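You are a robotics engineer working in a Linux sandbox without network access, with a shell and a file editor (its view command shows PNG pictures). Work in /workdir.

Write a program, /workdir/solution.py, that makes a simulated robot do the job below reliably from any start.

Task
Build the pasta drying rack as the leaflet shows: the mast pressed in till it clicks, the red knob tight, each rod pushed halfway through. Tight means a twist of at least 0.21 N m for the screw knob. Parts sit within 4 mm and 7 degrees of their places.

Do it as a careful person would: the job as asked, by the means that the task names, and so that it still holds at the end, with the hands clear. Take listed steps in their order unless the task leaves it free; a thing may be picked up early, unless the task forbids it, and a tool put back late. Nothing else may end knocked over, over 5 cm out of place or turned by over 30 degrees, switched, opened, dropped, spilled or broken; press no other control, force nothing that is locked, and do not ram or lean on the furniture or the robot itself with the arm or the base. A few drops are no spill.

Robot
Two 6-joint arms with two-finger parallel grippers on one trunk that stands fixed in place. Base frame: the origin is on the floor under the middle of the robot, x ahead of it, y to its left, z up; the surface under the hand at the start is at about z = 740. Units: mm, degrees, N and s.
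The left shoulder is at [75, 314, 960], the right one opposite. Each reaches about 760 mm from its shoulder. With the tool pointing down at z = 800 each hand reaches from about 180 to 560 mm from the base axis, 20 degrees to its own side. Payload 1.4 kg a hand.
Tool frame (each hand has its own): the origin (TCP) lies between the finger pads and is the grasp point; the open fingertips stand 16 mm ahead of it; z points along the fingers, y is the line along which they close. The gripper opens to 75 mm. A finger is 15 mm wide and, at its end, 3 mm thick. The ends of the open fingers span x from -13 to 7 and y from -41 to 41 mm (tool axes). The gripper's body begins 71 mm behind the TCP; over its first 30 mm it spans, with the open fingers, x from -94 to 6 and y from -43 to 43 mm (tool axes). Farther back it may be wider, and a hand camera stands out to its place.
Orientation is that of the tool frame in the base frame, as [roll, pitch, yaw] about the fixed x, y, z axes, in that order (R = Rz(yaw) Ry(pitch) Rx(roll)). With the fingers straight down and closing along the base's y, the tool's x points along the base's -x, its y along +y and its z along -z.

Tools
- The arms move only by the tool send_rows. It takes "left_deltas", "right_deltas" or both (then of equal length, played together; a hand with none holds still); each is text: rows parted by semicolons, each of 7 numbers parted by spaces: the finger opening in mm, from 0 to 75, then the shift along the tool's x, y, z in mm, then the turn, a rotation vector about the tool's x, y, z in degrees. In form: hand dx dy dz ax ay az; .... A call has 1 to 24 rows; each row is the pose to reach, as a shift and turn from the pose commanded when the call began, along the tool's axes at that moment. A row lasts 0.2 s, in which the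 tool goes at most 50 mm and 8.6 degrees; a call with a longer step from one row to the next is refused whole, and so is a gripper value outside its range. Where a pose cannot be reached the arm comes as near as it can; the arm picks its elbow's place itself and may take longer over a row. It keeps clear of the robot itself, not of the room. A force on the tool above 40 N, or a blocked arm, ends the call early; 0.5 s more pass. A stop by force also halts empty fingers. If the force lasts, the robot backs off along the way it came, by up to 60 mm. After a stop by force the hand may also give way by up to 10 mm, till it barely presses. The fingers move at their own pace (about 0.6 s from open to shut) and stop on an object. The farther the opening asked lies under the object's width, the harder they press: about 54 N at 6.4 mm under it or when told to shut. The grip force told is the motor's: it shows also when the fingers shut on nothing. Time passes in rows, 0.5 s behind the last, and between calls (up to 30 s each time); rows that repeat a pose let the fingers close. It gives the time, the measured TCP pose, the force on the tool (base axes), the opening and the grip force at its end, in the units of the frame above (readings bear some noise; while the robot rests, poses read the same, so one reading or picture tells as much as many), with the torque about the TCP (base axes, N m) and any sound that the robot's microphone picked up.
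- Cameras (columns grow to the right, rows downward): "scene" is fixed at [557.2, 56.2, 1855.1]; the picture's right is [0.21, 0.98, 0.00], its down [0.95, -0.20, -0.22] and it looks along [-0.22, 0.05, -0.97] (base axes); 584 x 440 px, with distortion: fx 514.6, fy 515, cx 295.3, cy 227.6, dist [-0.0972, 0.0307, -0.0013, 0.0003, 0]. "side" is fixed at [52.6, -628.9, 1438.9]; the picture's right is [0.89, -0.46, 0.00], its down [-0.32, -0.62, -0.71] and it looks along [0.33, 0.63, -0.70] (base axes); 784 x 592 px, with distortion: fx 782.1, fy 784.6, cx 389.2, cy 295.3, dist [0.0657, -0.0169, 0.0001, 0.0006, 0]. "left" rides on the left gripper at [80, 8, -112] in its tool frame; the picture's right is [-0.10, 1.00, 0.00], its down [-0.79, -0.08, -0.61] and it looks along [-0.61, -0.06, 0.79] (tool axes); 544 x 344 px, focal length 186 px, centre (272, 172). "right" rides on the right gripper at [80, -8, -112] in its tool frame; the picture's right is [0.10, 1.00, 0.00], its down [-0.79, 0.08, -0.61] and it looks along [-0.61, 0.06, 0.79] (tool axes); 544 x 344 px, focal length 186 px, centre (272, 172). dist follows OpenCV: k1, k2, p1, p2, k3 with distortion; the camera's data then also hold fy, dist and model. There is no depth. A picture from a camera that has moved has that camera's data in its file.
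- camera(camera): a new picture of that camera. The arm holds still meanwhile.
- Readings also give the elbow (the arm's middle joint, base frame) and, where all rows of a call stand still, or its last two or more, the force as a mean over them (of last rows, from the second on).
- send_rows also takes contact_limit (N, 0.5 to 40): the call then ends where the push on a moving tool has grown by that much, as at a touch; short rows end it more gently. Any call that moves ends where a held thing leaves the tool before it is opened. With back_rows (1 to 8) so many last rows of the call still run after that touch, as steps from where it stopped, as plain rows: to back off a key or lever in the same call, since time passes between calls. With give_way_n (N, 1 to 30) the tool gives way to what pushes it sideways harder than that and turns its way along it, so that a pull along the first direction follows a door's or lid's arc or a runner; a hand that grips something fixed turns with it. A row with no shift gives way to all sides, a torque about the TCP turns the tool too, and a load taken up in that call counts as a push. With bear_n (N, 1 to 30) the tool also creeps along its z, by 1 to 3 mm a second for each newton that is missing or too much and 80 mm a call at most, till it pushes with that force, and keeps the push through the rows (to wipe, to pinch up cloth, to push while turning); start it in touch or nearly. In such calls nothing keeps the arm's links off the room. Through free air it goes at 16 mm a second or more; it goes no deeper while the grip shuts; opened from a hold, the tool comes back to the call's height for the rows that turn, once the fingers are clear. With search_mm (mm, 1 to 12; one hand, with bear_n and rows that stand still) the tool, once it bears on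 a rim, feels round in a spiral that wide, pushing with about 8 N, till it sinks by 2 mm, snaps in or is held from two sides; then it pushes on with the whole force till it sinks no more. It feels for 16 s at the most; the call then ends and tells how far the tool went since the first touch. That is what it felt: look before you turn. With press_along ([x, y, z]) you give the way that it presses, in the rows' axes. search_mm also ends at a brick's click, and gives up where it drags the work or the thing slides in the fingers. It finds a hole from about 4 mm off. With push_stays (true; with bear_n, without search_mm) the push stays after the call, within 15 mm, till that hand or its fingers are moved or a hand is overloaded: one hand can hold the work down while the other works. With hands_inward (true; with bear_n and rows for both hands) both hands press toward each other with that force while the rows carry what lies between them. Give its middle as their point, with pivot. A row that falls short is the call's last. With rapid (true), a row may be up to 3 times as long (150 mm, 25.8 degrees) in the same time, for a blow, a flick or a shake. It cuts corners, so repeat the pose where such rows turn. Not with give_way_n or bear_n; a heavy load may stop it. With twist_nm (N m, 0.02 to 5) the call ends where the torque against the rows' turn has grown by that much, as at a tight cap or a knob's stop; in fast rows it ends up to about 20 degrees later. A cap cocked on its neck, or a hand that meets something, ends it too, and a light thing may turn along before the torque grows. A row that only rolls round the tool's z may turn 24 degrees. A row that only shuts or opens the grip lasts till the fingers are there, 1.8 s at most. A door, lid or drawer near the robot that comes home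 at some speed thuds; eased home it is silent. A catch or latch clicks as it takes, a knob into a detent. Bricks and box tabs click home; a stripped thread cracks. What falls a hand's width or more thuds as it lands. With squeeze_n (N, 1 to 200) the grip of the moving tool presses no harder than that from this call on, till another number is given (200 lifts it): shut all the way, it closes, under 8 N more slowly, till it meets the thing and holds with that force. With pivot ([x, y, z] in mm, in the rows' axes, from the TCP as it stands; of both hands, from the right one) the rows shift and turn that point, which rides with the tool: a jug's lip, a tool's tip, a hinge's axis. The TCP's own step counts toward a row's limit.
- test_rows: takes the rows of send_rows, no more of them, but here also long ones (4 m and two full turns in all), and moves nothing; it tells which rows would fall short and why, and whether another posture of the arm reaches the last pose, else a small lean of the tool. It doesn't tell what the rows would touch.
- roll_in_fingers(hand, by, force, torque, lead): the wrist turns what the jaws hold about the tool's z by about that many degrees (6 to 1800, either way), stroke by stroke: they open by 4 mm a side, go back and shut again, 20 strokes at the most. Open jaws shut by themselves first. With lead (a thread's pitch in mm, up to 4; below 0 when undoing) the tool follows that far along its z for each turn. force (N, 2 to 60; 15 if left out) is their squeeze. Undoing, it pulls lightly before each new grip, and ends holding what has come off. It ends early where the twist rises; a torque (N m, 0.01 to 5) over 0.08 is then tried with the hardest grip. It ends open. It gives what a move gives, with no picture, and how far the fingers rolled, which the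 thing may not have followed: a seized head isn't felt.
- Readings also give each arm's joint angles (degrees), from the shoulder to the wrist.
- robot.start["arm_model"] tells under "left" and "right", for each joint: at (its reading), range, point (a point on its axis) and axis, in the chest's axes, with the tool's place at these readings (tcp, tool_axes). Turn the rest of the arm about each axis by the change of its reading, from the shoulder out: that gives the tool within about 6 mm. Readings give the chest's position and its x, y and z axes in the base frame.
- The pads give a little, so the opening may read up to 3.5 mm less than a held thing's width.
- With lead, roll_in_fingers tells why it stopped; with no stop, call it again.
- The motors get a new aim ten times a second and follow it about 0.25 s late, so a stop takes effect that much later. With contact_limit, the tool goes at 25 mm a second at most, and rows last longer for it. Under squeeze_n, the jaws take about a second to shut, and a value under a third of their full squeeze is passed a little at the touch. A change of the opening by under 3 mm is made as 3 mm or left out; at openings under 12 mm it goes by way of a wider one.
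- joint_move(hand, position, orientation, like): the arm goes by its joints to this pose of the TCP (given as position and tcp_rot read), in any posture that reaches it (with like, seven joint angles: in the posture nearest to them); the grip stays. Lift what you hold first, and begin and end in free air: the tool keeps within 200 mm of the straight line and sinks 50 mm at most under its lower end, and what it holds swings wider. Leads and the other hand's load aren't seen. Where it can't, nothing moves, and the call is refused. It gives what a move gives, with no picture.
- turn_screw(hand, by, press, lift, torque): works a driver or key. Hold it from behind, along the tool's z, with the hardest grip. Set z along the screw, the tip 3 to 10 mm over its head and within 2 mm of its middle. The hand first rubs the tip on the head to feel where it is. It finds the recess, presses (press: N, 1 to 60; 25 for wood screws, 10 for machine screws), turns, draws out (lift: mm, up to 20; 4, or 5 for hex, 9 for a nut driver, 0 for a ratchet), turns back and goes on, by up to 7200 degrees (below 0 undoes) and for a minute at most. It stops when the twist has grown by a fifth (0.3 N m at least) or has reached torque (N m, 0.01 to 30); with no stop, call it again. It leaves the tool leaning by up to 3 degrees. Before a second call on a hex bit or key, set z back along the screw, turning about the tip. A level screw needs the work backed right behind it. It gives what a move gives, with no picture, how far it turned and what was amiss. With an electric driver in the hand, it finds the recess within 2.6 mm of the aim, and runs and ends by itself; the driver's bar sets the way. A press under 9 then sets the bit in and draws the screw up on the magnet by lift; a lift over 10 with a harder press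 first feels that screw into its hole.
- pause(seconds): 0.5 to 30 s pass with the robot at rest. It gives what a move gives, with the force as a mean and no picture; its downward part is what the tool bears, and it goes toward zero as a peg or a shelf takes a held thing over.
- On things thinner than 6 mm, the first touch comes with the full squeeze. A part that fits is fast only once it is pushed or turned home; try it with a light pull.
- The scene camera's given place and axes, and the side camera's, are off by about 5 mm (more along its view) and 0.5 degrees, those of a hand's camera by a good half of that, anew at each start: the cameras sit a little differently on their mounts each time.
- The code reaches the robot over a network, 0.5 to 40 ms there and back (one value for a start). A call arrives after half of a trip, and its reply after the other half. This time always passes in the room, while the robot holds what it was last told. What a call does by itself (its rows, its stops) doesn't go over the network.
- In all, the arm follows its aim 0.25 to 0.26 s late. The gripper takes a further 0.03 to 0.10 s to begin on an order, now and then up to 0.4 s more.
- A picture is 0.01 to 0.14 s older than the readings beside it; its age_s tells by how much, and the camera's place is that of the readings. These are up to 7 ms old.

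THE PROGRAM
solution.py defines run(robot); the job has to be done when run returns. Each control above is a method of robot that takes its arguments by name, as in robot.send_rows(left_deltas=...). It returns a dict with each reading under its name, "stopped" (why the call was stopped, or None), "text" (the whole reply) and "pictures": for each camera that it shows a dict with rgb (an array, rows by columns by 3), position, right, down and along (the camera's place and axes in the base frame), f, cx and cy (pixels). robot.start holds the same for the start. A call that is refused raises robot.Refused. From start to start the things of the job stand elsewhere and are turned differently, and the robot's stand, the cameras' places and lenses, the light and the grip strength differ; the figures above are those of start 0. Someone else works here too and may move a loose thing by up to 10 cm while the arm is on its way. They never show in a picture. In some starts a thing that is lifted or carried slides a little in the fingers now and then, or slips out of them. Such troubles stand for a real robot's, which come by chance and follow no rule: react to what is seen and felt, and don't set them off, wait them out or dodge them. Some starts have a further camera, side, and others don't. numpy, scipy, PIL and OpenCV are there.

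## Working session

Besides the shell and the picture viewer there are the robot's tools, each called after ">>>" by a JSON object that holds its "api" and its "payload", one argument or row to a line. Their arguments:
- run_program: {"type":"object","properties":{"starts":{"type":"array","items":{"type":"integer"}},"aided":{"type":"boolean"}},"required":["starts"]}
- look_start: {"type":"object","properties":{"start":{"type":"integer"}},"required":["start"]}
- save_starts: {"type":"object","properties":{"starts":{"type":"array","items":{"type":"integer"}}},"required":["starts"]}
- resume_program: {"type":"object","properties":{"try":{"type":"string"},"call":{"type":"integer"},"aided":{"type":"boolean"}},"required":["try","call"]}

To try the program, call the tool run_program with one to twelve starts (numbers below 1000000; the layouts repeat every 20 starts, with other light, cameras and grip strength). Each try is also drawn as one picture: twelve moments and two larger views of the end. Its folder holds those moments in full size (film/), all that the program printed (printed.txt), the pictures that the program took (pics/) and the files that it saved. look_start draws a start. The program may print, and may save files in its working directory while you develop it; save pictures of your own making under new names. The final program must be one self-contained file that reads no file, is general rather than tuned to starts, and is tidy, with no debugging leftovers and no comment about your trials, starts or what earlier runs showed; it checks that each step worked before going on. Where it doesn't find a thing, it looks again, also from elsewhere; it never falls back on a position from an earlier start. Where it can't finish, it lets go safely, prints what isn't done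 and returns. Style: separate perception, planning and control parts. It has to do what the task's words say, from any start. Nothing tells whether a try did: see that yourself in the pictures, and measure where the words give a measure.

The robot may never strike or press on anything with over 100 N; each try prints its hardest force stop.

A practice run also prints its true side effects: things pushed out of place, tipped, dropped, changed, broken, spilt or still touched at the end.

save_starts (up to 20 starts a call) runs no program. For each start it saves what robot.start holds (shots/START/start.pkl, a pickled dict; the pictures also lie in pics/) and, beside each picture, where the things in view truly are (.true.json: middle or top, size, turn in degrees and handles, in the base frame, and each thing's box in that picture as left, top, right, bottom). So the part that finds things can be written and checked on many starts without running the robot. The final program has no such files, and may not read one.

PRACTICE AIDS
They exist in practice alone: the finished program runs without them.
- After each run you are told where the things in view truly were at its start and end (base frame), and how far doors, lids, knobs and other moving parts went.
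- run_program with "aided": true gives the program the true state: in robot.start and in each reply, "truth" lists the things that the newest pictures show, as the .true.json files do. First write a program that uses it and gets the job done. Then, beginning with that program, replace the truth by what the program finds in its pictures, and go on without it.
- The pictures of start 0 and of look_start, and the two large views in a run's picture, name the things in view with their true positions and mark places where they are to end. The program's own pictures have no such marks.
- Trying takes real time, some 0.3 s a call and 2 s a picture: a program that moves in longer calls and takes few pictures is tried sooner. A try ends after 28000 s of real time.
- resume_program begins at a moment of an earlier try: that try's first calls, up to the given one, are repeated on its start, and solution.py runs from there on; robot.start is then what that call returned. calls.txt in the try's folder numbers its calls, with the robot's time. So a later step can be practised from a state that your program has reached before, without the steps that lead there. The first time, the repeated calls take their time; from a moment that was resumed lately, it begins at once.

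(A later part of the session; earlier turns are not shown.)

```bash
cd /workdir && cat src/k_*.py src/l_*.py
```

```text
# =====================================================================================
# Control: putting parts together
# =====================================================================================

SEATED_SIGMA = np.array([0.3, 0.3, 0.5, 0.4, 0.4, 1.0])
FOOT_DRAG, FOOT_SPREAD = 7.0, 75.0
PITCH, LEAST_TWIST, AIMED_TWIST, IDLE_TWIST = 1.25, 0.21, 0.42, 0.05


class Fitter(Worker):
    """The skills that join parts."""

    def approach(self, arm, socket):
        """Takes the held part to the start of its way home. Gives that way, and the arms that watch."""
        plan = self.delivery(arm, socket)
        if not plan:
            raise Setback(f"the {arm.held.kind} sits badly in the fingers")
        joint = Joint(arm.held, socket, plan)
        note('approach', arm.held.kind, arm.side, plan.score, 'stop', joint.stop, joint.tool(0)[:3, 3], joint.tool(0)[:3, 2])  # dev
        self.go(arm, arm.hand.angles_for(joint.tool(joint.length)), sweep=[joint.tool(joint.stop), joint.tool(joint.depth)])
        return joint, self.watch(arm, joint)

    def align(self, arm, joint, watchers, tolerance=0.5):
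        """Brings the part's nose to just before its hole, by looking and trimming in turn."""
        tolerances = np.array([tolerance, tolerance, 1.5, 1, 1, 8 if joint.part.kind in ROUND else 1])
        for looks in range(5):
            seen = self.inspect(arm, *watchers)
            if joint.base not in self.bench.known:
                raise Setback("the rack has been moved")
            note('  align', seen, joint.left - joint.depth, joint.miss)  # dev
            near = joint.left < joint.depth + 7
            if near and seen and (np.abs(joint.miss) < tolerances * (1 + looks / 5)).all():
                return
            if not near:
                lefts = np.linspace(min(joint.left, joint.length) - 4, joint.depth + 5, 4)
                arm.follow(arm.hand.angles_for(np.array([joint.tool(left) for left in lefts])), 0.35)
            arm.trim(joint.tool(joint.depth + 3.5), joint.tip, tolerances * (1 + looks / 6), joint.pose(0), 5)

    def push_on(self, arm, joint, step, force, sideways=(0, 0, 0), torque=(0, 0, 0), rest=1):
        """Aims a step farther along the way, with a push. Gives how far the part went."""
        before = joint.left
        push = arm.pushing(joint.way * force + sideways, joint.tip, torque)
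        arm.line(joint.tool(max(before - step, joint.stop - 1.5)), 0.2, push=push, free=False, rest=rest)
        note('  push %.1f N' % force, 'left', joint.left, joint.miss, arm.lag)  # dev
        return before - joint.left

    def advance(self, arm, joint, strongest, till=None):
        """Moves the part along its way, to the stop if nothing else is said. Tells whether it got there."""
        force, till = 0.0, joint.stop if till is None else max(till, joint.stop)
        while joint.left > till + 1.5:
            step = min(8 if joint.left > joint.depth - 4 else 25, joint.left - till + 1.5)
            if self.push_on(arm, joint, step, force) < 0.35 * step:
                force += 1.5
                if force > strongest:
                    return False
        return True

    def press(self, arm, joint, watchers):
        """Presses the mast in till it clicks, and lets go."""
        self.rig.heard = ""
        with contextlib.suppress(Stopped):
            for force in (8, 14, 18, 22, 25, 28):
                self.push_on(arm, joint, 1, force, rest=3)
                if self.rig.heard:
                    break
        if not self.rig.heard:
            raise Setback("the mast doesn't click")
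        self.release(arm, joint, watchers, (0.2, 0.2, 0.5, 0.15, 0.15, 0.5))

    def lower(self, arm, joint, watchers):
        """Takes a part down the mast as far as the hand has room, and lets go."""
        if not self.advance(arm, joint, 5) and joint.left > joint.stop + 4:
            raise Setback(f"the {joint.part.kind} sticks on the mast")
        self.release(arm, joint, watchers)

    def centre(self, arm, joint, watchers):
        """Pushes a rod on till the pictures show it halfway through, and lets go."""
        for looks in range(4):
            if not self.advance(arm, joint, 4.5, 12 * (looks == 0)):
                raise Setback("the rod sticks in its hole")
            self.inspect(arm, *watchers)
            note('  rod at', joint.left, joint.miss)  # dev
            if abs(joint.left) < 1.5:
                break
            arm.line(joint.tool(0), 0.2, free=False)
        self.release(arm, joint, watchers, (0.4, 0.4, 1.5, 0.8, 0.8, 0), joint.left)

    @contextlib.contextmanager
    def backing_out(self, arm, joint):
        """After a setback, takes the part back out the way it came, if it is still held."""
        try:
            yield
        except Setback:
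            if arm.held and arm.hand.opening > arm.width - 5:
                arm.slacken()
                lefts = np.linspace(min(joint.left, joint.length - 1), joint.length, 12)[1:]
                arm.follow(arm.hand.angles_for(np.array([joint.tool(left) for left in lefts])), 0.2, free=False)
            raise

    def enter(self, arm, joint, watchers):
        """Sets the held part's nose into its hole."""
        for _ in range(4):
            self.align(arm, joint, watchers)
            if self.advance(arm, joint, 3, joint.depth - 9):
                return
            self.inspect(arm, *watchers)
            note('  stuck at', joint.left - joint.depth, joint.miss)  # dev
            if joint.left < joint.depth - 2.5 and np.abs(joint.miss[:2]).max() < 1.6:
                return
            arm.slacken()
            arm.line(joint.tool(joint.depth + 4), 0.2, free=False)
        raise Setback(f"the {joint.part.kind} doesn't go in")

    def mount(self, kind, socket, drive):
        """Fetches a part, sets it into its hole and has it driven home and let go. Gives its joint."""
        arm = self.fetch(kind, socket)
        joint, watchers = self.approach(arm, socket)
        with self.backing_out(arm, joint):
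            self.enter(arm, joint, watchers)
            drive(arm, joint, watchers)
        return joint

    def release(self, arm, joint, watchers, sigma=SEATED_SIGMA, left=0.0):
        """Lets go of the part, which is taken to have so much of its way left, and looks at it."""
        self.let_go(arm, joint.base)
        self.estimator.restart(joint.part, joint.pose(left), sigma, joint.base)
        self.withdraw(arm)
        edges = self.bench.observe(*(one.side for one in (arm, *watchers)))
        note('released', joint.part.kind, joint.left, joint.miss, np.array([one.support(joint.part) for one in edges]).ravel())  # dev
        return edges

    def start_thread(self, arm, joint, watchers):
        """Lets the held knob down to where its thread begins, gives it a first turn and lets go."""
        self.advance(arm, joint, 3)
        axis, tool = joint.pose(joint.left), joint.tool(joint.left)
        tools = np.array([axis @ rot_z(angle) @ inverse(axis) @ tool for angle in np.linspace(0, -FIRST_STROKE, 9)[1:]])
        angles = arm.hand.angles_for(tools)
        arm.follow(angles[np.minimum.accumulate(arm.hand.leeway(angles)) > 1], 0.6, arm.pushing(-2 * EZ, joint.tip), free=False)
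        self.inspect(arm, *watchers)
        self.release(arm, joint, watchers, (0.3, 0.3, 1, 0.5, 0.5, 0), joint.left)

    def grip_knob(self, arm, knob, tool):
        arm.trim(tool, (0, 0, 8), (2, 2, 1.5, 3, 3, 3), tries=2)
        arm.set_opening(0)
        if not 27 < arm.hand.opening < 35:
            arm.set_opening(MAX_OPENING)
            raise Setback("the fingers missed the knob")

    def turn_back(self, arm, knob, stroke, azimuth):
        """Opens the fingers and takes them round the knob to the azimuth."""
        arm.slacken()
        arm.opening = open_width(32)
        now = stroke.azimuths[0] + wrapped(heading(arm.hand.pose[:3, 2]) - stroke.azimuths[0])
        arm.follow(arm.hand.angles_for(stroke.tools(knob, np.linspace(now, azimuth, 14)[1:])), 1.1)

    def run_down(self, arm, knob, stroke):
        """One brisk stroke. Tells whether it went through without much of a twist."""
        self.turn_back(arm, knob, stroke, stroke.azimuths[0])
        tools, before = stroke.tools(knob), heading(arm.hand.pose[:3, 2])
        self.grip_knob(arm, knob, tools[0])
        try:
            arm.follow(arm.hand.angles_for(tools[1:]), 1.1, free=False, twist_nm=0.3)
            return True
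        except Stopped:
            return False
        finally:
            knob.offset = shift(0, 0, PITCH * wrapped(heading(arm.hand.pose[:3, 2]) - before) / 360) @ knob.offset
            self.estimator.loosen(knob, (0, 0, 0.25, 0, 0, 0))

    def draw_tight(self, arm, knob, stroke):
        """One slow stroke, where the arm feels the twist best, up to the twist aimed at. Gives the twist that was reached."""
        middle = np.clip(bearing(arm.side, knob.middle), stroke.azimuths[-1] + 20, stroke.azimuths[0] - 20)
        azimuths = np.arange(min(middle + 28, stroke.azimuths[0]), max(middle - 29, stroke.azimuths[-1]), -4.0)
        self.turn_back(arm, knob, stroke, azimuths[0])
        tools, twists = stroke.tools(knob, azimuths), [0.0]
        self.grip_knob(arm, knob, tools[0])
        for tool in tools[1:]:
            arm.follow([arm.hand.angles_for(tool)], 0.4, free=False, rest=2)
            twists.append(self.rig.readings[arm.side + "_torque"][2] - IDLE_TWIST)
            if np.mean(twists[-2:]) > AIMED_TWIST:
                break
        note('  twists', np.array(twists))  # dev
        return np.mean(twists[-2:])

    def slide(self, foot, plan, goal):
        """Takes the standing mast and slides the rack till the foot is at the goal."""
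        arm, bench = self.rig.arms[plan.side], self.bench
        self.go(arm, arm.hand.angles_for(foot.pose @ plan.grip @ shift(0, 0, -HOVER)), open_width(plan.width),
                [foot.pose @ plan.grip, goal @ plan.grip])
        if not self.confirm(arm, foot):
            raise Setback("the rack has been moved")
        arm.line(foot.pose @ plan.grip)
        self.close_on(arm, foot.pose @ plan.grip, plan.width, "mast")
        grip, drag = inverse(foot.pose) @ arm.hand.pose, FOOT_DRAG
        for _ in range(16):
            miss = difference(goal, foot.pose)
            flow = np.r_[miss[:2], np.radians(miss[5]) * FOOT_SPREAD]
            length, before = np.linalg.norm(flow), foot.pose
            note('  slide', miss, drag)  # dev
            if length < 7:
                break
            flow *= drag / length
            push = arm.pushing((*flow[:2], 0), inverse(grip)[:3, 3], EZ * flow[2] * FOOT_SPREAD / 1000)
            target = blend(foot.pose, goal, min(1, 45 / length))
            arm.line(target @ grip, 0.2, push=push, free=False)
            bench.lay(foot, bench.lies[foot], arm.hand.pose @ inverse(grip))
            short = difference(target, foot.pose)
            drag = np.clip(drag + 0.25 * np.r_[short[:2], np.radians(short[5]) * FOOT_SPREAD] @ flow / drag, 0, 16)
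        arm.slacken()
        bench.lay(foot, bench.lies[foot], arm.hand.pose @ inverse(grip))
        arm.set_opening(open_width(plan.width))
        self.withdraw(arm)
        self.confirm(arm, foot)


# =====================================================================================
# The job
# =====================================================================================

TRIES = 6


class Job:
    """The steps of the leaflet."""

    def __init__(self, robot):
        self.fitter = Fitter(robot)
        self.bench, self.foot, self.mast, self.stack, self.rods, self.lengthwise = self.fitter.bench, None, None, [], [], 0

    @property
    def rack(self):
        return self.bench.with_riders(self.foot)

    def steps(self):
        """Each step's name, and what does it."""
        yield "find the parts", self.fitter.survey
        yield "press the mast in", self.raise_mast
        yield "set the rack within reach", self.place_rack
        for level, kind in enumerate(STACK[:-1]):
            yield f"put the {kind} on", functools.partial(self.stack_up, level)
        yield "set the knob on", self.set_knob
        yield "tighten the knob", self.tighten_knob
        for level, number in itertools.product((0, 2, 4), (0, 1)):
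            yield f"push rod {number + 1} through the {STACK[level]}", functools.partial(self.thread_rod, level, number)

    def attempt(self, name, step):
        """Tells whether the step was done within some tries."""
        for failures in range(TRIES):
            try:
                if failures or self.bench.astray:
                    self.fitter.recover(afresh=failures > 0 and failures % 2 == 0)
                step()
                return True
            except (Setback, self.fitter.rig.robot.Refused) as trouble:
                print(f"Setback at '{name}': {trouble}")  # final only
                note(f"SETBACK at '{name}': {trouble}", traceback.format_exc().count('File'), [f.name for f in traceback.extract_tb(trouble.__traceback__)])  # dev only
        return False

    def do(self):
        steps = list(self.steps())
        del steps[:getattr(self, 'done', 0)]  # dev
        while steps and self.attempt(*steps[0]):
            self.done = getattr(self, 'done', 0) + 1; note('DONE', steps[0][0]); save_state(self, 'step%02d' % self.done)  # dev
            steps.pop(0)
        self.fitter.stand_down()
        print("Not done: " + "; ".join(name for name, _ in steps) if steps else "The rack is built.")

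    def raise_mast(self):
        self.foot = self.fitter.find("foot")[0]
        self.mast = self.fitter.mount("mast", into_foot(self.foot), self.fitter.press).part

    def place_rack(self):
        fitter, bench = self.fitter, self.bench
        loose = [part for part in bench.lies if part is not self.foot]
        for goal in work_places(self.foot, bench.table, loose, bench.fittings)[:12]:
            sweep = swept(self.foot, goal)
            blocking = in_the_way(sweep, loose)
            plan = best_slide([room.without(blocking) for room in bench.rooms()], self.rack, goal)
            note('goal', goal[:2, 3], heading(goal[:3, 0]), 'from', self.foot.middle, heading(self.foot.pose[:3, 0]), [b.kind for b in blocking], plan and (plan.score, plan.side))  # dev
            if plan:
                for part in blocking:
                    fitter.clear_away(part, sweep)
                fitter.slide(self.foot, plan, goal)
                break
        self.lengthwise = 90 * (abs(self.mast.pose[1, 1]) > abs(self.mast.pose[1, 0]))

    def seat(self, level):
        kind = STACK[level]
        yaws = range(0, 360, 15 if kind in ROUND else 90)
        if kind in BLOCK_LENGTH:
            yaws = self.lengthwise + 90 * (kind == "medium block") + np.array([0, 180])
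        return onto_mast(self.mast, level, yaws, self.rack)

    def stack_up(self, level):
        self.stack.append(self.fitter.mount(STACK[level], self.seat(level), self.fitter.lower).part)

    def set_knob(self):
        self.stack.append(self.fitter.mount("knob", self.seat(len(STACK) - 1), self.fitter.start_thread).part)

    @property
    def knob_gap(self):
        return self.stack[-1].offset[2, 3] - SEATS[-1]

    def tighten_knob(self):
        fitter, bench, knob = self.fitter, self.bench, self.stack[-1]
        stroke = best_stroke(bench.rooms(), knob)
        if not stroke:
            raise Setback("the knob is out of reach")
        note('stroke', stroke.side, stroke.score, stroke.tilt, stroke.azimuths[[0, -1]])  # dev
        arm, tools = fitter.rig.arms[stroke.side], stroke.tools(knob)
        fitter.park(fitter.rig.other(arm))
        middle = len(tools) // 2
        fitter.go(arm, arm.hand.angles_for(tools[middle] @ shift(0, 0, -30)), open_width(32))
        bench.observe(arm.side)
        arm.line(stroke.tools(knob)[middle])
        free, twists = True, [0.0]
        for count in range(70):
            if self.knob_gap > 0.45 and (free or self.knob_gap > 1.2):
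                free = fitter.run_down(arm, knob, stroke)
            else:
                twists.append(fitter.draw_tight(arm, knob, stroke))
                if twists[-1] > AIMED_TWIST or sum(twist > 1.4 * LEAST_TWIST for twist in twists) > 1:
                    break
            if count % 3 == 2 or not free:
                arm.slacken()
                arm.set_opening(open_width(32))
                bench.unsettle(self.foot, 1, 1.5)
                bench.observe(arm.side)
                note('  gap', free, self.knob_gap)  # dev
        arm.slacken()
        arm.set_opening(open_width(32))
        fitter.withdraw(arm)
        bench.unsettle(self.foot, 2, 3)
        for part in self.stack:
            fitter.estimator.loosen(part, (0.2, 0.2, 0.2, 0, 0, 1.5))
        bench.observe(arm.side, "scene")
        if twists[-1] < 1.4 * LEAST_TWIST:
            raise Setback("the knob doesn't get tight")

    def thread_rod(self, level, number):
        """Of a block's two holes, the one farther from the rods' side comes first."""
        block = self.stack[level]
        ends = sorted((1, -1), key=lambda end: -np.linalg.norm(rod_hole(block, end)[:3, 3] - SHOULDERS["right"][:3, 3]))
        self.rods.append(self.fitter.mount("rod", through_block(block, ends[number], self.rack), self.fitter.centre))


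def run(robot):
    Job(robot).do()
```

```bash
cd /workdir && cat src/d_*.py
```

```text
# =====================================================================================
# Perception: pictures, edges and the fitting of poses to them
# =====================================================================================

MAT_TINT = np.array([-0.185, 0.185])
OUTLINE_BIAS = 0.15


def ramp(value, low, high):
    return np.clip((value - low) / (high - low), 0, 1)


def tints(rgb):
    """Log ratios red/green and green/blue, and log brightness."""
    logs = np.log(cv2.GaussianBlur(rgb, (0, 0), 0.7) + 4)
    return logs[..., 0] - logs[..., 1], logs[..., 1] - logs[..., 2], logs.mean(-1)


def colour_cast(rgb):
    """A camera's colour cast, taken from the green table top."""
    red, yellow, light = tints(np.asarray(rgb, np.float32))
    green = (yellow - red > 0.26) & (red < -0.06) & (yellow < 0.4) & (light > 3.8)
    return np.median([red[green], yellow[green]], axis=1) - MAT_TINT if green.sum() > 2000 else np.zeros(2)


def given_pose(data):
    axes = Rotation.from_matrix(np.column_stack([data["right"], data["down"], data["along"]])).as_matrix()
    return frame(data["position"], *axes.T)


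class Picture:
    """A picture with its lens. Its pose has x to the right, y down and z along the view."""

    def __init__(self, camera, data, cast=(0.0, 0.0)):
        self.camera, self.pose = camera, camera.pose
        self.focal = np.array([data["f"], data.get("fy", data["f"])], float)
        self.centre = np.array([data["cx"], data["cy"]], float) - 0.5
        self.dist = np.asarray(data.get("dist", np.zeros(5)), float)
        self.rgb = np.asarray(data["rgb"], np.float32)
        self.size = np.array(self.rgb.shape[1::-1])
        red, yellow, self.light = tints(self.rgb)
        self.red, self.yellow = red - np.float32(cast[0]), yellow - np.float32(cast[1])
        self.screens = []
        self._maps = {}

    def frozen(self):
        """The picture with a camera that no fit moves."""
        picture = copy.copy(self)
        picture.camera, picture.screens = Frame(self.pose), [body.at(body.pose) for body in self.screens]
        return picture

    def blank(self):
        """The picture's lens alone, to tell what the camera would see."""
        picture = copy.copy(self)
        picture.rgb = picture.red = picture.yellow = picture.light = picture._maps = None
        return picture

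    def bare(self):
        picture = copy.copy(self)
        picture.screens = []
        return picture

    def likeness(self, material, blur=0.0):
        """Per pixel, from 0 to 1: how much it looks like the material."""
        if (material, blur) not in self._maps:
            red, yellow, light = self.red, self.yellow, self.light
            if blur:
                like = cv2.GaussianBlur(self.likeness(material), (0, 0), blur)
            elif material == WOOD:
                like = (ramp(red, -0.03, 0.05) * ramp(red + yellow, 0.2, 0.33) * ramp(red - 0.25 * yellow, 0.2, 0.13)
                        * ramp(light, 2.9, 3.4))
            elif material == BROWN:
                like = (ramp(red, 0.04, 0.18) * ramp(red - 0.25 * yellow + 0.12 * (4.2 - light), 0.06, 0.15)
                        * ramp(red - yellow, 0.42, 0.25) * ramp(light, 5.0, 4.7))
                fringe = cv2.dilate(cv2.blur(like, (2, 2)), np.ones((5, 5))) * ramp(red, -0.06, 0.04) * ramp(light, 5.0, 4.7)
                like = np.maximum(like, fringe)
            elif material == RED:
                like = ramp(red - 0.6 * yellow, 0.15, 0.4)
            elif material == MARBLE:
                like = ramp(yellow - red, 0.27, 0.15) * ramp(red + yellow, 0.33, 0.2) * ramp(light, 4.1, 4.6)
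            elif material == BLACK:
                like = ramp(np.hypot(red, yellow), 0.2, 0.1) * ramp(light, 4.75, 4.4)
            elif material == MAT:
                like = ramp(red, -0.04, -0.11) * ramp(yellow - red, 0.12, 0.24)
            else:
                like = np.full(red.shape, 0.5)
            self._maps[material, blur] = like.astype(np.float32)
        return self._maps[material, blur]

    def pixels(self, local):
        xy = local[..., :2] / np.maximum(local[..., 2:], 1e-3)
        if self.dist.any():
            k1, k2, p1, p2, k3 = self.dist
            x, y = np.clip(xy[..., 0], -3, 3), np.clip(xy[..., 1], -3, 3)
            r2 = x * x + y * y
            s = np.minimum(r2, 1.2)
            gain = 1 + s * (k1 + s * (k2 + s * k3))
            xy = np.stack([x * gain + 2 * p1 * x * y + p2 * (r2 + 2 * x * x),
                           y * gain + p1 * (r2 + 2 * y * y) + 2 * p2 * x * y], -1)
        return np.clip(xy * self.focal + self.centre, -3e3, 3e3)

    def project(self, points):
        """Pixels of points, and whether they lie in the picture."""
        local = (points - self.pose[:3, 3]) @ self.pose[:3, :3]
        pixels = self.pixels(local)
        return pixels, (local[..., 2] > 15) & ((pixels > 3) & (pixels < self.size - 4)).all(-1)

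    def slopes(self, points):
        """Pixels of points, and their change for a millimetre along each base axis."""
        pixels = self.project(points[:, None] + np.vstack([np.zeros(3), np.eye(3) * 0.01]))[0]
        return pixels[:, 0], (pixels[:, 1:] - pixels[:, :1]) * 100

    def rays(self, pixels):
        lens = np.array([[self.focal[0], 0, self.centre[0]], [0, self.focal[1], self.centre[1]], [0, 0, 1]])
        xy = cv2.undistortPoints(np.asarray(pixels, float).reshape(-1, 1, 2), lens, self.dist).reshape(-1, 2)
        return np.column_stack([xy, np.ones(len(xy))]) @ self.pose[:3, :3].T

    def on_plane(self, pixels, height):
        rays = self.rays(pixels)
        return self.pose[:3, 3] + rays * ((height - self.pose[2, 3]) / np.minimum(rays[:, 2:], -1e-3))


def lookup(image, pixels):
    pixels = np.ascontiguousarray(pixels, np.float32)
    return cv2.remap(image, pixels, None, cv2.INTER_LINEAR, borderMode=cv2.BORDER_REPLICATE)


def hidden(eye, points, bodies, grow=-0.6):
    """Which points some body hides from the eye."""
    covered = np.zeros(len(points), bool)
    if not len(points):
        return covered
    ways = points - eye
    lengths = (ways * ways).sum(1)
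    for body in bodies:
        pose = body.pose
        for solid in body.shape.solids:
            to_middle = place(pose, solid.middle) - eye
            along = ways @ to_middle
            share = np.clip(along / lengths, 0, 1)
            miss = share * (share * lengths - 2 * along) + to_middle @ to_middle
            near = np.flatnonzero((miss < (solid.radius + abs(grow)) ** 2) & ~covered)
            if len(near):
                back = inverse(pose)
                covered[near] = solid.entry(place(back, eye), place(back, points[near]), grow) < 1
    return covered


class Edges:
    """The edge samples of some bodies that a picture should show, and the edges that it does show near them."""

    def __init__(self, picture, bodies, others=()):
        self.picture, self.bodies = picture, list(bodies)
        columns = [np.concatenate(c) for c in zip(*(self._facing(k, body) for k, body in enumerate(self.bodies)))]
        eye = picture.pose[:3, 3]
        keep = ~hidden(eye, columns[0], self.bodies + [b for b in others if b not in self.bodies])
        keep[keep] = ~hidden(eye, columns[0][keep], picture.screens, 1.5)
        points, self.local, along, out, self.outline, self.inner, self.material, self.owner = (c[keep] for c in columns)
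        self.pixels, slopes = picture.slopes(points)
        tangent = unit(np.einsum("nk,nkd->nd", along, slopes))
        self.normal = tangent[:, ::-1] * (1, -1)
        self.normal *= np.sign(np.einsum("nk,nkd,nd->n", out, slopes, self.normal))[:, None]

    def _facing(self, number, body):
        shape, pose = body.shape, body.pose
        to_eye = unit(place(inverse(pose), self.picture.pose[:3, 3]) - shape.point)
        front_a, front_b = (to_eye * shape.face_a).sum(1), (to_eye * shape.face_b).sum(1)
        lesser, greater = np.minimum(front_a, front_b), np.maximum(front_a, front_b)
        corner, limb = unit(shape.face_a + shape.face_b), shape.side != 0
        out = unit(cross(shape.along, to_eye))
        out *= np.where(limb, shape.side, np.sign((out * corner).sum(1) + 1e-9))[:, None]
        crease = ~limb & ~shape.inner & (lesser > 0.15)
        outline = limb | (~shape.inner & (lesser < 0.02) & (greater > 0.02))
        local = shape.point + np.where(crease[:, None], corner, out) * shape.radius[:, None]
        points = place(pose, local)
        use = (crease | outline | (shape.inner & (front_a > 0.3))) & (np.abs((to_eye * shape.along).sum(1)) < 0.97)
        use &= self.picture.project(points)[1]
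        return (points[use], local[use], shape.along[use] @ pose[:3, :3].T, out[use] @ pose[:3, :3].T, outline[use],
                shape.inner[use], shape.materials[use], np.full(use.sum(), number))

    def __len__(self):
        return len(self.owner)

    def points(self):
        poses = np.array([body.pose for body in self.bodies])[self.owner]
        return np.einsum("nij,nj->ni", poses[:, :3, :3], self.local) + poses[:, :3, 3]

    def likeness(self, pixels, blur=0.0, chosen=slice(None)):
        """How much the picture looks like each sample's material at pixels[sample, :]."""
        like, materials = np.zeros(pixels.shape[:2], np.float32), self.material[chosen]
        for material in np.unique(materials):
            like[materials == material] = lookup(self.picture.likeness(material, blur), pixels[materials == material])
        return like

    def search(self, reach):
        """Notes the three likeliest edges within reach of each sample: their offsets and their merits."""
        if not len(self):
            self.merit = self.found = np.zeros((0, 3))
            return
        steps = np.arange(-reach - 2.5, reach + 2.6, 0.5)
        line = self.pixels[:, None] + steps[:, None] * self.normal[:, None]
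        aside = (self.normal[:, ::-1] * (0.8, -0.8))[:, None]
        colour = sum(lookup(self.picture.rgb, line + k * aside) for k in (-1, 0, 1)) / 3
        change = colour[:, 2:] + np.roll(colour, -1, 1)[:, 2:] * 0.5 - colour[:, :-2] - np.roll(colour, 1, 1)[:, :-2] * 0.5
        grey = change.mean(-1, keepdims=True)
        strength = np.sqrt(grey[..., 0] ** 2 + 1.5 * ((change - grey) ** 2).sum(-1))
        like = self.likeness(line)
        before, here, after = strength[:, 3:-5], strength[:, 4:-4], strength[:, 5:-3]
        inside, outside = np.maximum(like[:, 2:-8], like[:, :-10]), np.minimum(like[:, 8:-2], like[:, 10:])
        fitting = np.where(self.outline[:, None], (0.08 + inside) * (1.08 - 0.75 * outside),
                           np.where(self.inner[:, None], 0.4 * inside, 0.5 * np.minimum(inside, outside)))
        fitting[self.material == STEEL] = 0.5
        contrast = here / (0.12 * colour.mean(-1)[:, 5:-5] + 6)
        merit = np.where((here >= before) & (here > after), fitting * contrast ** 2 / (1 + contrast ** 2), 0)
        offset = steps[5:-5] + 0.25 * (after - before) / np.maximum(2 * here - before - after, 1e-3)
        best = np.argsort(-merit, axis=1)[:, :3]
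        self.merit = np.take_along_axis(merit, best, 1)
        self.found = np.where(self.merit > 0, np.take_along_axis(offset, best, 1), 0)

    def misses(self, spread):
        """Per sample: its distance in pixels from its edge, the trust in that, and the distance's slope."""
        points = self.points()
        pixels, slopes = self.picture.slopes(points)
        gaps = (((pixels - self.pixels) * self.normal).sum(1) - OUTLINE_BIAS * self.outline)[:, None] - self.found
        odds = self.merit * np.exp(-0.5 * (gaps / spread) ** 2)
        total = odds.sum(1) + 1e-9
        trust = total / (total + 0.12) * (odds * self.merit).sum(1) / total
        return (odds * gaps).sum(1) / total, trust, np.einsum("nkd,nd->nk", slopes, self.normal), points

    def size(self, body):
        """How many pixels the body's samples span."""
        return np.ptp(self.pixels[self.owner == self.bodies.index(body)], axis=0).max()

    def support(self, body=None):
        """The share of the outline samples that lie on a fitting edge, and how many such samples there are."""
        if not len(self) or body not in self.bodies + [None]:
            return 0.0, 0
        mine = self.outline & (self.material != STEEL)
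        if body is not None:
            mine &= self.owner == self.bodies.index(body)
        return (self.misses(0.7)[1][mine] > 0.1).sum() / max(mine.sum(), 1), int(mine.sum())


def evidence(found, body):
    """How well the edges that were found bear out the body's pose: about the number of samples for it less those against."""
    total = 0.0
    for edges in found:
        if len(edges) and body in edges.bodies:
            mine = (edges.owner == edges.bodies.index(body)) & (edges.material != STEEL)
            hits = np.minimum(edges.misses(0.6)[1] / np.where(edges.outline, 0.25, 0.12), 1)
            total += np.where(edges.outline, hits - 0.5, 0.7 * hits - 0.2)[mine].sum()
    return total


class Estimator:
    """One joint Gaussian over the arms' errors, the cameras' places and the parts' poses."""

    EDGE_SIGMA = 0.6
    SHARED_SIGMA = np.array([0.12, 0.12, 0.2])

    def __init__(self):
        self.frames, self.covariance = [], np.zeros((0, 0))

    def add(self, frame, sigma):
        start, sigma = len(self.covariance), np.ravel(sigma)
        frame.slot = slice(start, start + len(sigma))
        self.frames.append(frame)
        self.covariance = np.pad(self.covariance, (0, len(sigma)))
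        self.covariance[frame.slot, frame.slot] = np.diag(sigma ** 2)
        return frame

    def loosen(self, frame, sigma, axes=None):
        """Adds doubt: along and about the frame's own axes, or those of the pose that is given as axes."""
        change = np.eye(6) if axes is None else np.linalg.solve(adjoint(frame.pose), adjoint(axes))
        self.covariance[frame.slot, frame.slot] += (change * np.square(sigma)) @ change.T

    def restart(self, frame, pose, sigma, parent=None, axes=None):
        """Forgets what was known of the frame and puts it at the pose."""
        if frame.slot is None:
            self.add(frame, np.zeros(6))
        frame.parent, frame.offset = parent, pose if parent is None else inverse(parent.pose) @ pose
        self.covariance[frame.slot], self.covariance[:, frame.slot] = 0, 0
        self.loosen(frame, sigma, axes)

    def fade(self, hand, travel):
        """The passing part of an arm's error is the less known, the farther its joints have gone."""
        kept, passing = np.exp(-travel / 15), slice(hand.slot.stop - 6, hand.slot.stop)
        self.covariance[passing] *= kept
        self.covariance[:, passing] *= kept
        self.covariance[passing, passing] += np.diag(hand.ERROR_SIGMA[-1] ** 2 * (1 - kept ** 2))
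        hand.errors = hand.errors * np.array([1, 1, 1, kept])[:, None]

    def twists(self, frame, other=None):
        count = len(self.covariance)
        return frame.twists(count) - (0 if other is None else other.twists(count))

    def doubt(self, frame, other=None, axes=None):
        """The covariance of the frame's pose as seen from the other."""
        rows = np.linalg.solve(adjoint(frame.pose if axes is None else axes), self.twists(frame, other))
        return rows @ self.covariance @ rows.T

    def vagueness(self, picture, body):
        """How many pixels off the body may show; 0 if it is out of the picture."""
        corners = place(body.pose, body.shape.corners)
        corners = corners[picture.project(corners)[1]]
        if not len(corners):
            return 0.0
        slopes = picture.slopes(corners.mean(0)[None])[1][0]
        return np.sqrt(np.trace(slopes.T @ self.doubt(body, picture.camera, shift(*corners.mean(0)))[:3, :3] @ slopes))

    def hand_over(self, frame, parent):
        """From now on the frame rides on another parent."""
        change, pose = np.eye(len(self.covariance)), frame.pose
        change[frame.slot] = np.linalg.solve(adjoint(pose), self.twists(frame, parent))
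        self.covariance = change @ self.covariance @ change.T
        frame.parent, frame.offset = parent, pose if parent is None else inverse(parent.pose) @ pose

    def assume(self, frame, pose, sigma, other=None, axes=None):
        """Takes in that the frame is at the pose, which rides on the other frame."""
        axes = pose if axes is None else axes
        rows = np.linalg.solve(adjoint(axes), self.twists(frame, other))
        miss = difference(inverse(axes) @ pose @ inverse(frame.pose) @ axes, np.eye(4))
        gain = np.linalg.solve(rows @ self.covariance @ rows.T + np.diag(np.square(sigma)), rows @ self.covariance).T
        self.correct(gain @ miss)
        self.covariance = self.covariance - gain @ rows @ self.covariance

    def correct(self, step):
        for frame in self.frames:
            frame.correct(step[frame.slot])

    def remember(self):
        return [dict(vars(frame)) for frame in self.frames], self.covariance.copy()

    def recall(self, memory):
        for frame, state in zip(self.frames, memory[0]):
            vars(frame).update(state)
        self.covariance = memory[1].copy()

    def scatter(self, picture, bodies, others=(), blurs=(4.0, 2.5, 1.5), draws=400, caution=0.002):
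        """A wide, coarse search by the colours on both sides of the outlines. Gives the step that it took."""
        rng = np.random.default_rng(0)
        gone = np.zeros(len(self.covariance))
        relative = np.vstack([self.twists(body, picture.camera) for body in bodies])
        values, vectors = np.linalg.eigh(relative @ self.covariance @ relative.T)
        modes = self.covariance @ relative.T @ vectors / np.sqrt(np.maximum(values, 1e-12))
        picture.pose = picture.camera.pose
        at = spread = None
        for blur in blurs:
            edges = Edges(picture, bodies, others)
            chosen = np.flatnonzero(edges.outline & (edges.material != STEEL))
            if len(chosen) < 6:
                break
            chosen = chosen[np.linspace(0, len(chosen) - 1, min(len(chosen), 160)).astype(int)]
            points = edges.points()[chosen]
            twists = (relative @ modes).reshape(len(bodies), 6, -1)[edges.owner[chosen]].transpose(0, 2, 1)
            ways = (twists[..., :3] + cross(twists[..., 3:], points[:, None])) @ picture.pose[:3, :3]
            local = (points - picture.pose[:3, 3]) @ picture.pose[:3, :3]
            if at is None:
                seen = (ways[..., :2] - ways[..., 2:] * (local[:, :2] / local[:, 2:])[:, None]) / local[:, 2:, None]
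                strongest = np.linalg.eigh(np.einsum("nid,njd->ij", seen, seen))[1][:, -6:]
                modes, ways = modes @ strongest, np.einsum("nid,ij->njd", ways, strongest)
                at, spread = np.zeros(6), np.eye(6) * 1.5
            across, best = edges.normal[chosen, None] * (blur + 0.5), np.zeros(6)
            for count in (draws, draws // 3):
                steps = best + rng.standard_normal((count, 6)) @ np.linalg.cholesky(spread).T
                steps[0] = best
                pixels = picture.pixels(local[:, None] + steps @ ways)
                scores = (edges.likeness(pixels - across, blur, chosen) - edges.likeness(pixels + across, blur, chosen)).mean(0)
                order = np.argsort(caution * ((at + steps) ** 2).sum(1) - scores)
                best = steps[order[0]]
                offsets = steps[order[:count // 16]] - best
                spread = 0.75 * offsets.T @ offsets / len(offsets) + 0.12 * spread
            at, gone = at + best, gone + modes @ best
            self.correct(modes @ best)
            picture.pose = picture.camera.pose
        return gone

    def fit(self, pictures, bodies, others=(), reaches=(5, 3, 2), gone=0.0):
        """Moves cameras and bodies till the bodies' edges lie on those in the pictures. Gives each picture's edges."""
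        prior = np.linalg.inv(self.covariance + 1e-8 * np.eye(len(self.covariance)))
        gone = gone + np.zeros(len(prior))
        for reach in reaches:
            self._follow(pictures)
            found = [Edges(picture, bodies, others) for picture in pictures]
            for edges in found:
                edges.search(reach)
            for spread in np.geomspace(0.5 * reach, max(0.2 * reach, 0.6), 3):
                matrix, pull = prior.copy(), -prior @ gone
                for edges in found:
                    self._weigh(edges, spread, matrix, pull)
                step = np.linalg.solve(matrix, pull)
                self.correct(step)
                self._follow(pictures)
                gone += step
        covariance = np.linalg.inv(matrix)
        self.covariance = (covariance + covariance.T) / 2
        return found

    def foreseen(self, picture, bodies, others):
        """Lessens the doubt as far as the picture would, if it showed the bodies where they are thought to be."""
        picture.pose = picture.camera.pose
        matrix = np.linalg.inv(self.covariance + 1e-8 * np.eye(len(self.covariance)))
        edges = Edges(picture, bodies, others)
        edges.found, edges.merit = np.zeros((len(edges), 1)), np.where(edges.outline, 0.5, 0.15)[:, None]
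        self._weigh(edges, self.EDGE_SIGMA, matrix, np.zeros(len(matrix)))
        self.covariance = np.linalg.inv(matrix)

    @staticmethod
    def _follow(pictures):
        for picture in pictures:
            picture.pose = picture.camera.pose

    def _weigh(self, edges, spread, matrix, pull):
        """Adds what the edges tell. Those of one body may share a small shift and swelling in the picture."""
        if not len(edges):
            return
        gaps, trust, slopes, points = edges.misses(spread)
        rows = np.column_stack([slopes, cross(points, slopes), edges.normal, edges.outline, gaps])
        weights, camera = trust / max(self.EDGE_SIGMA, spread) ** 2, self.twists(edges.picture.camera)
        for number in np.unique(edges.owner):
            mine = edges.owner == number
            sums = (rows[mine].T * weights[mine]) @ rows[mine]
            sums -= sums[:, 6:9] @ np.linalg.solve(sums[6:9, 6:9] + np.diag(self.SHARED_SIGMA ** -2), sums[6:9])
            twists = self.twists(edges.bodies[number]) - camera
            matrix += twists.T @ sums[:6, :6] @ twists
            pull -= twists.T @ sums[:6, 9]
```

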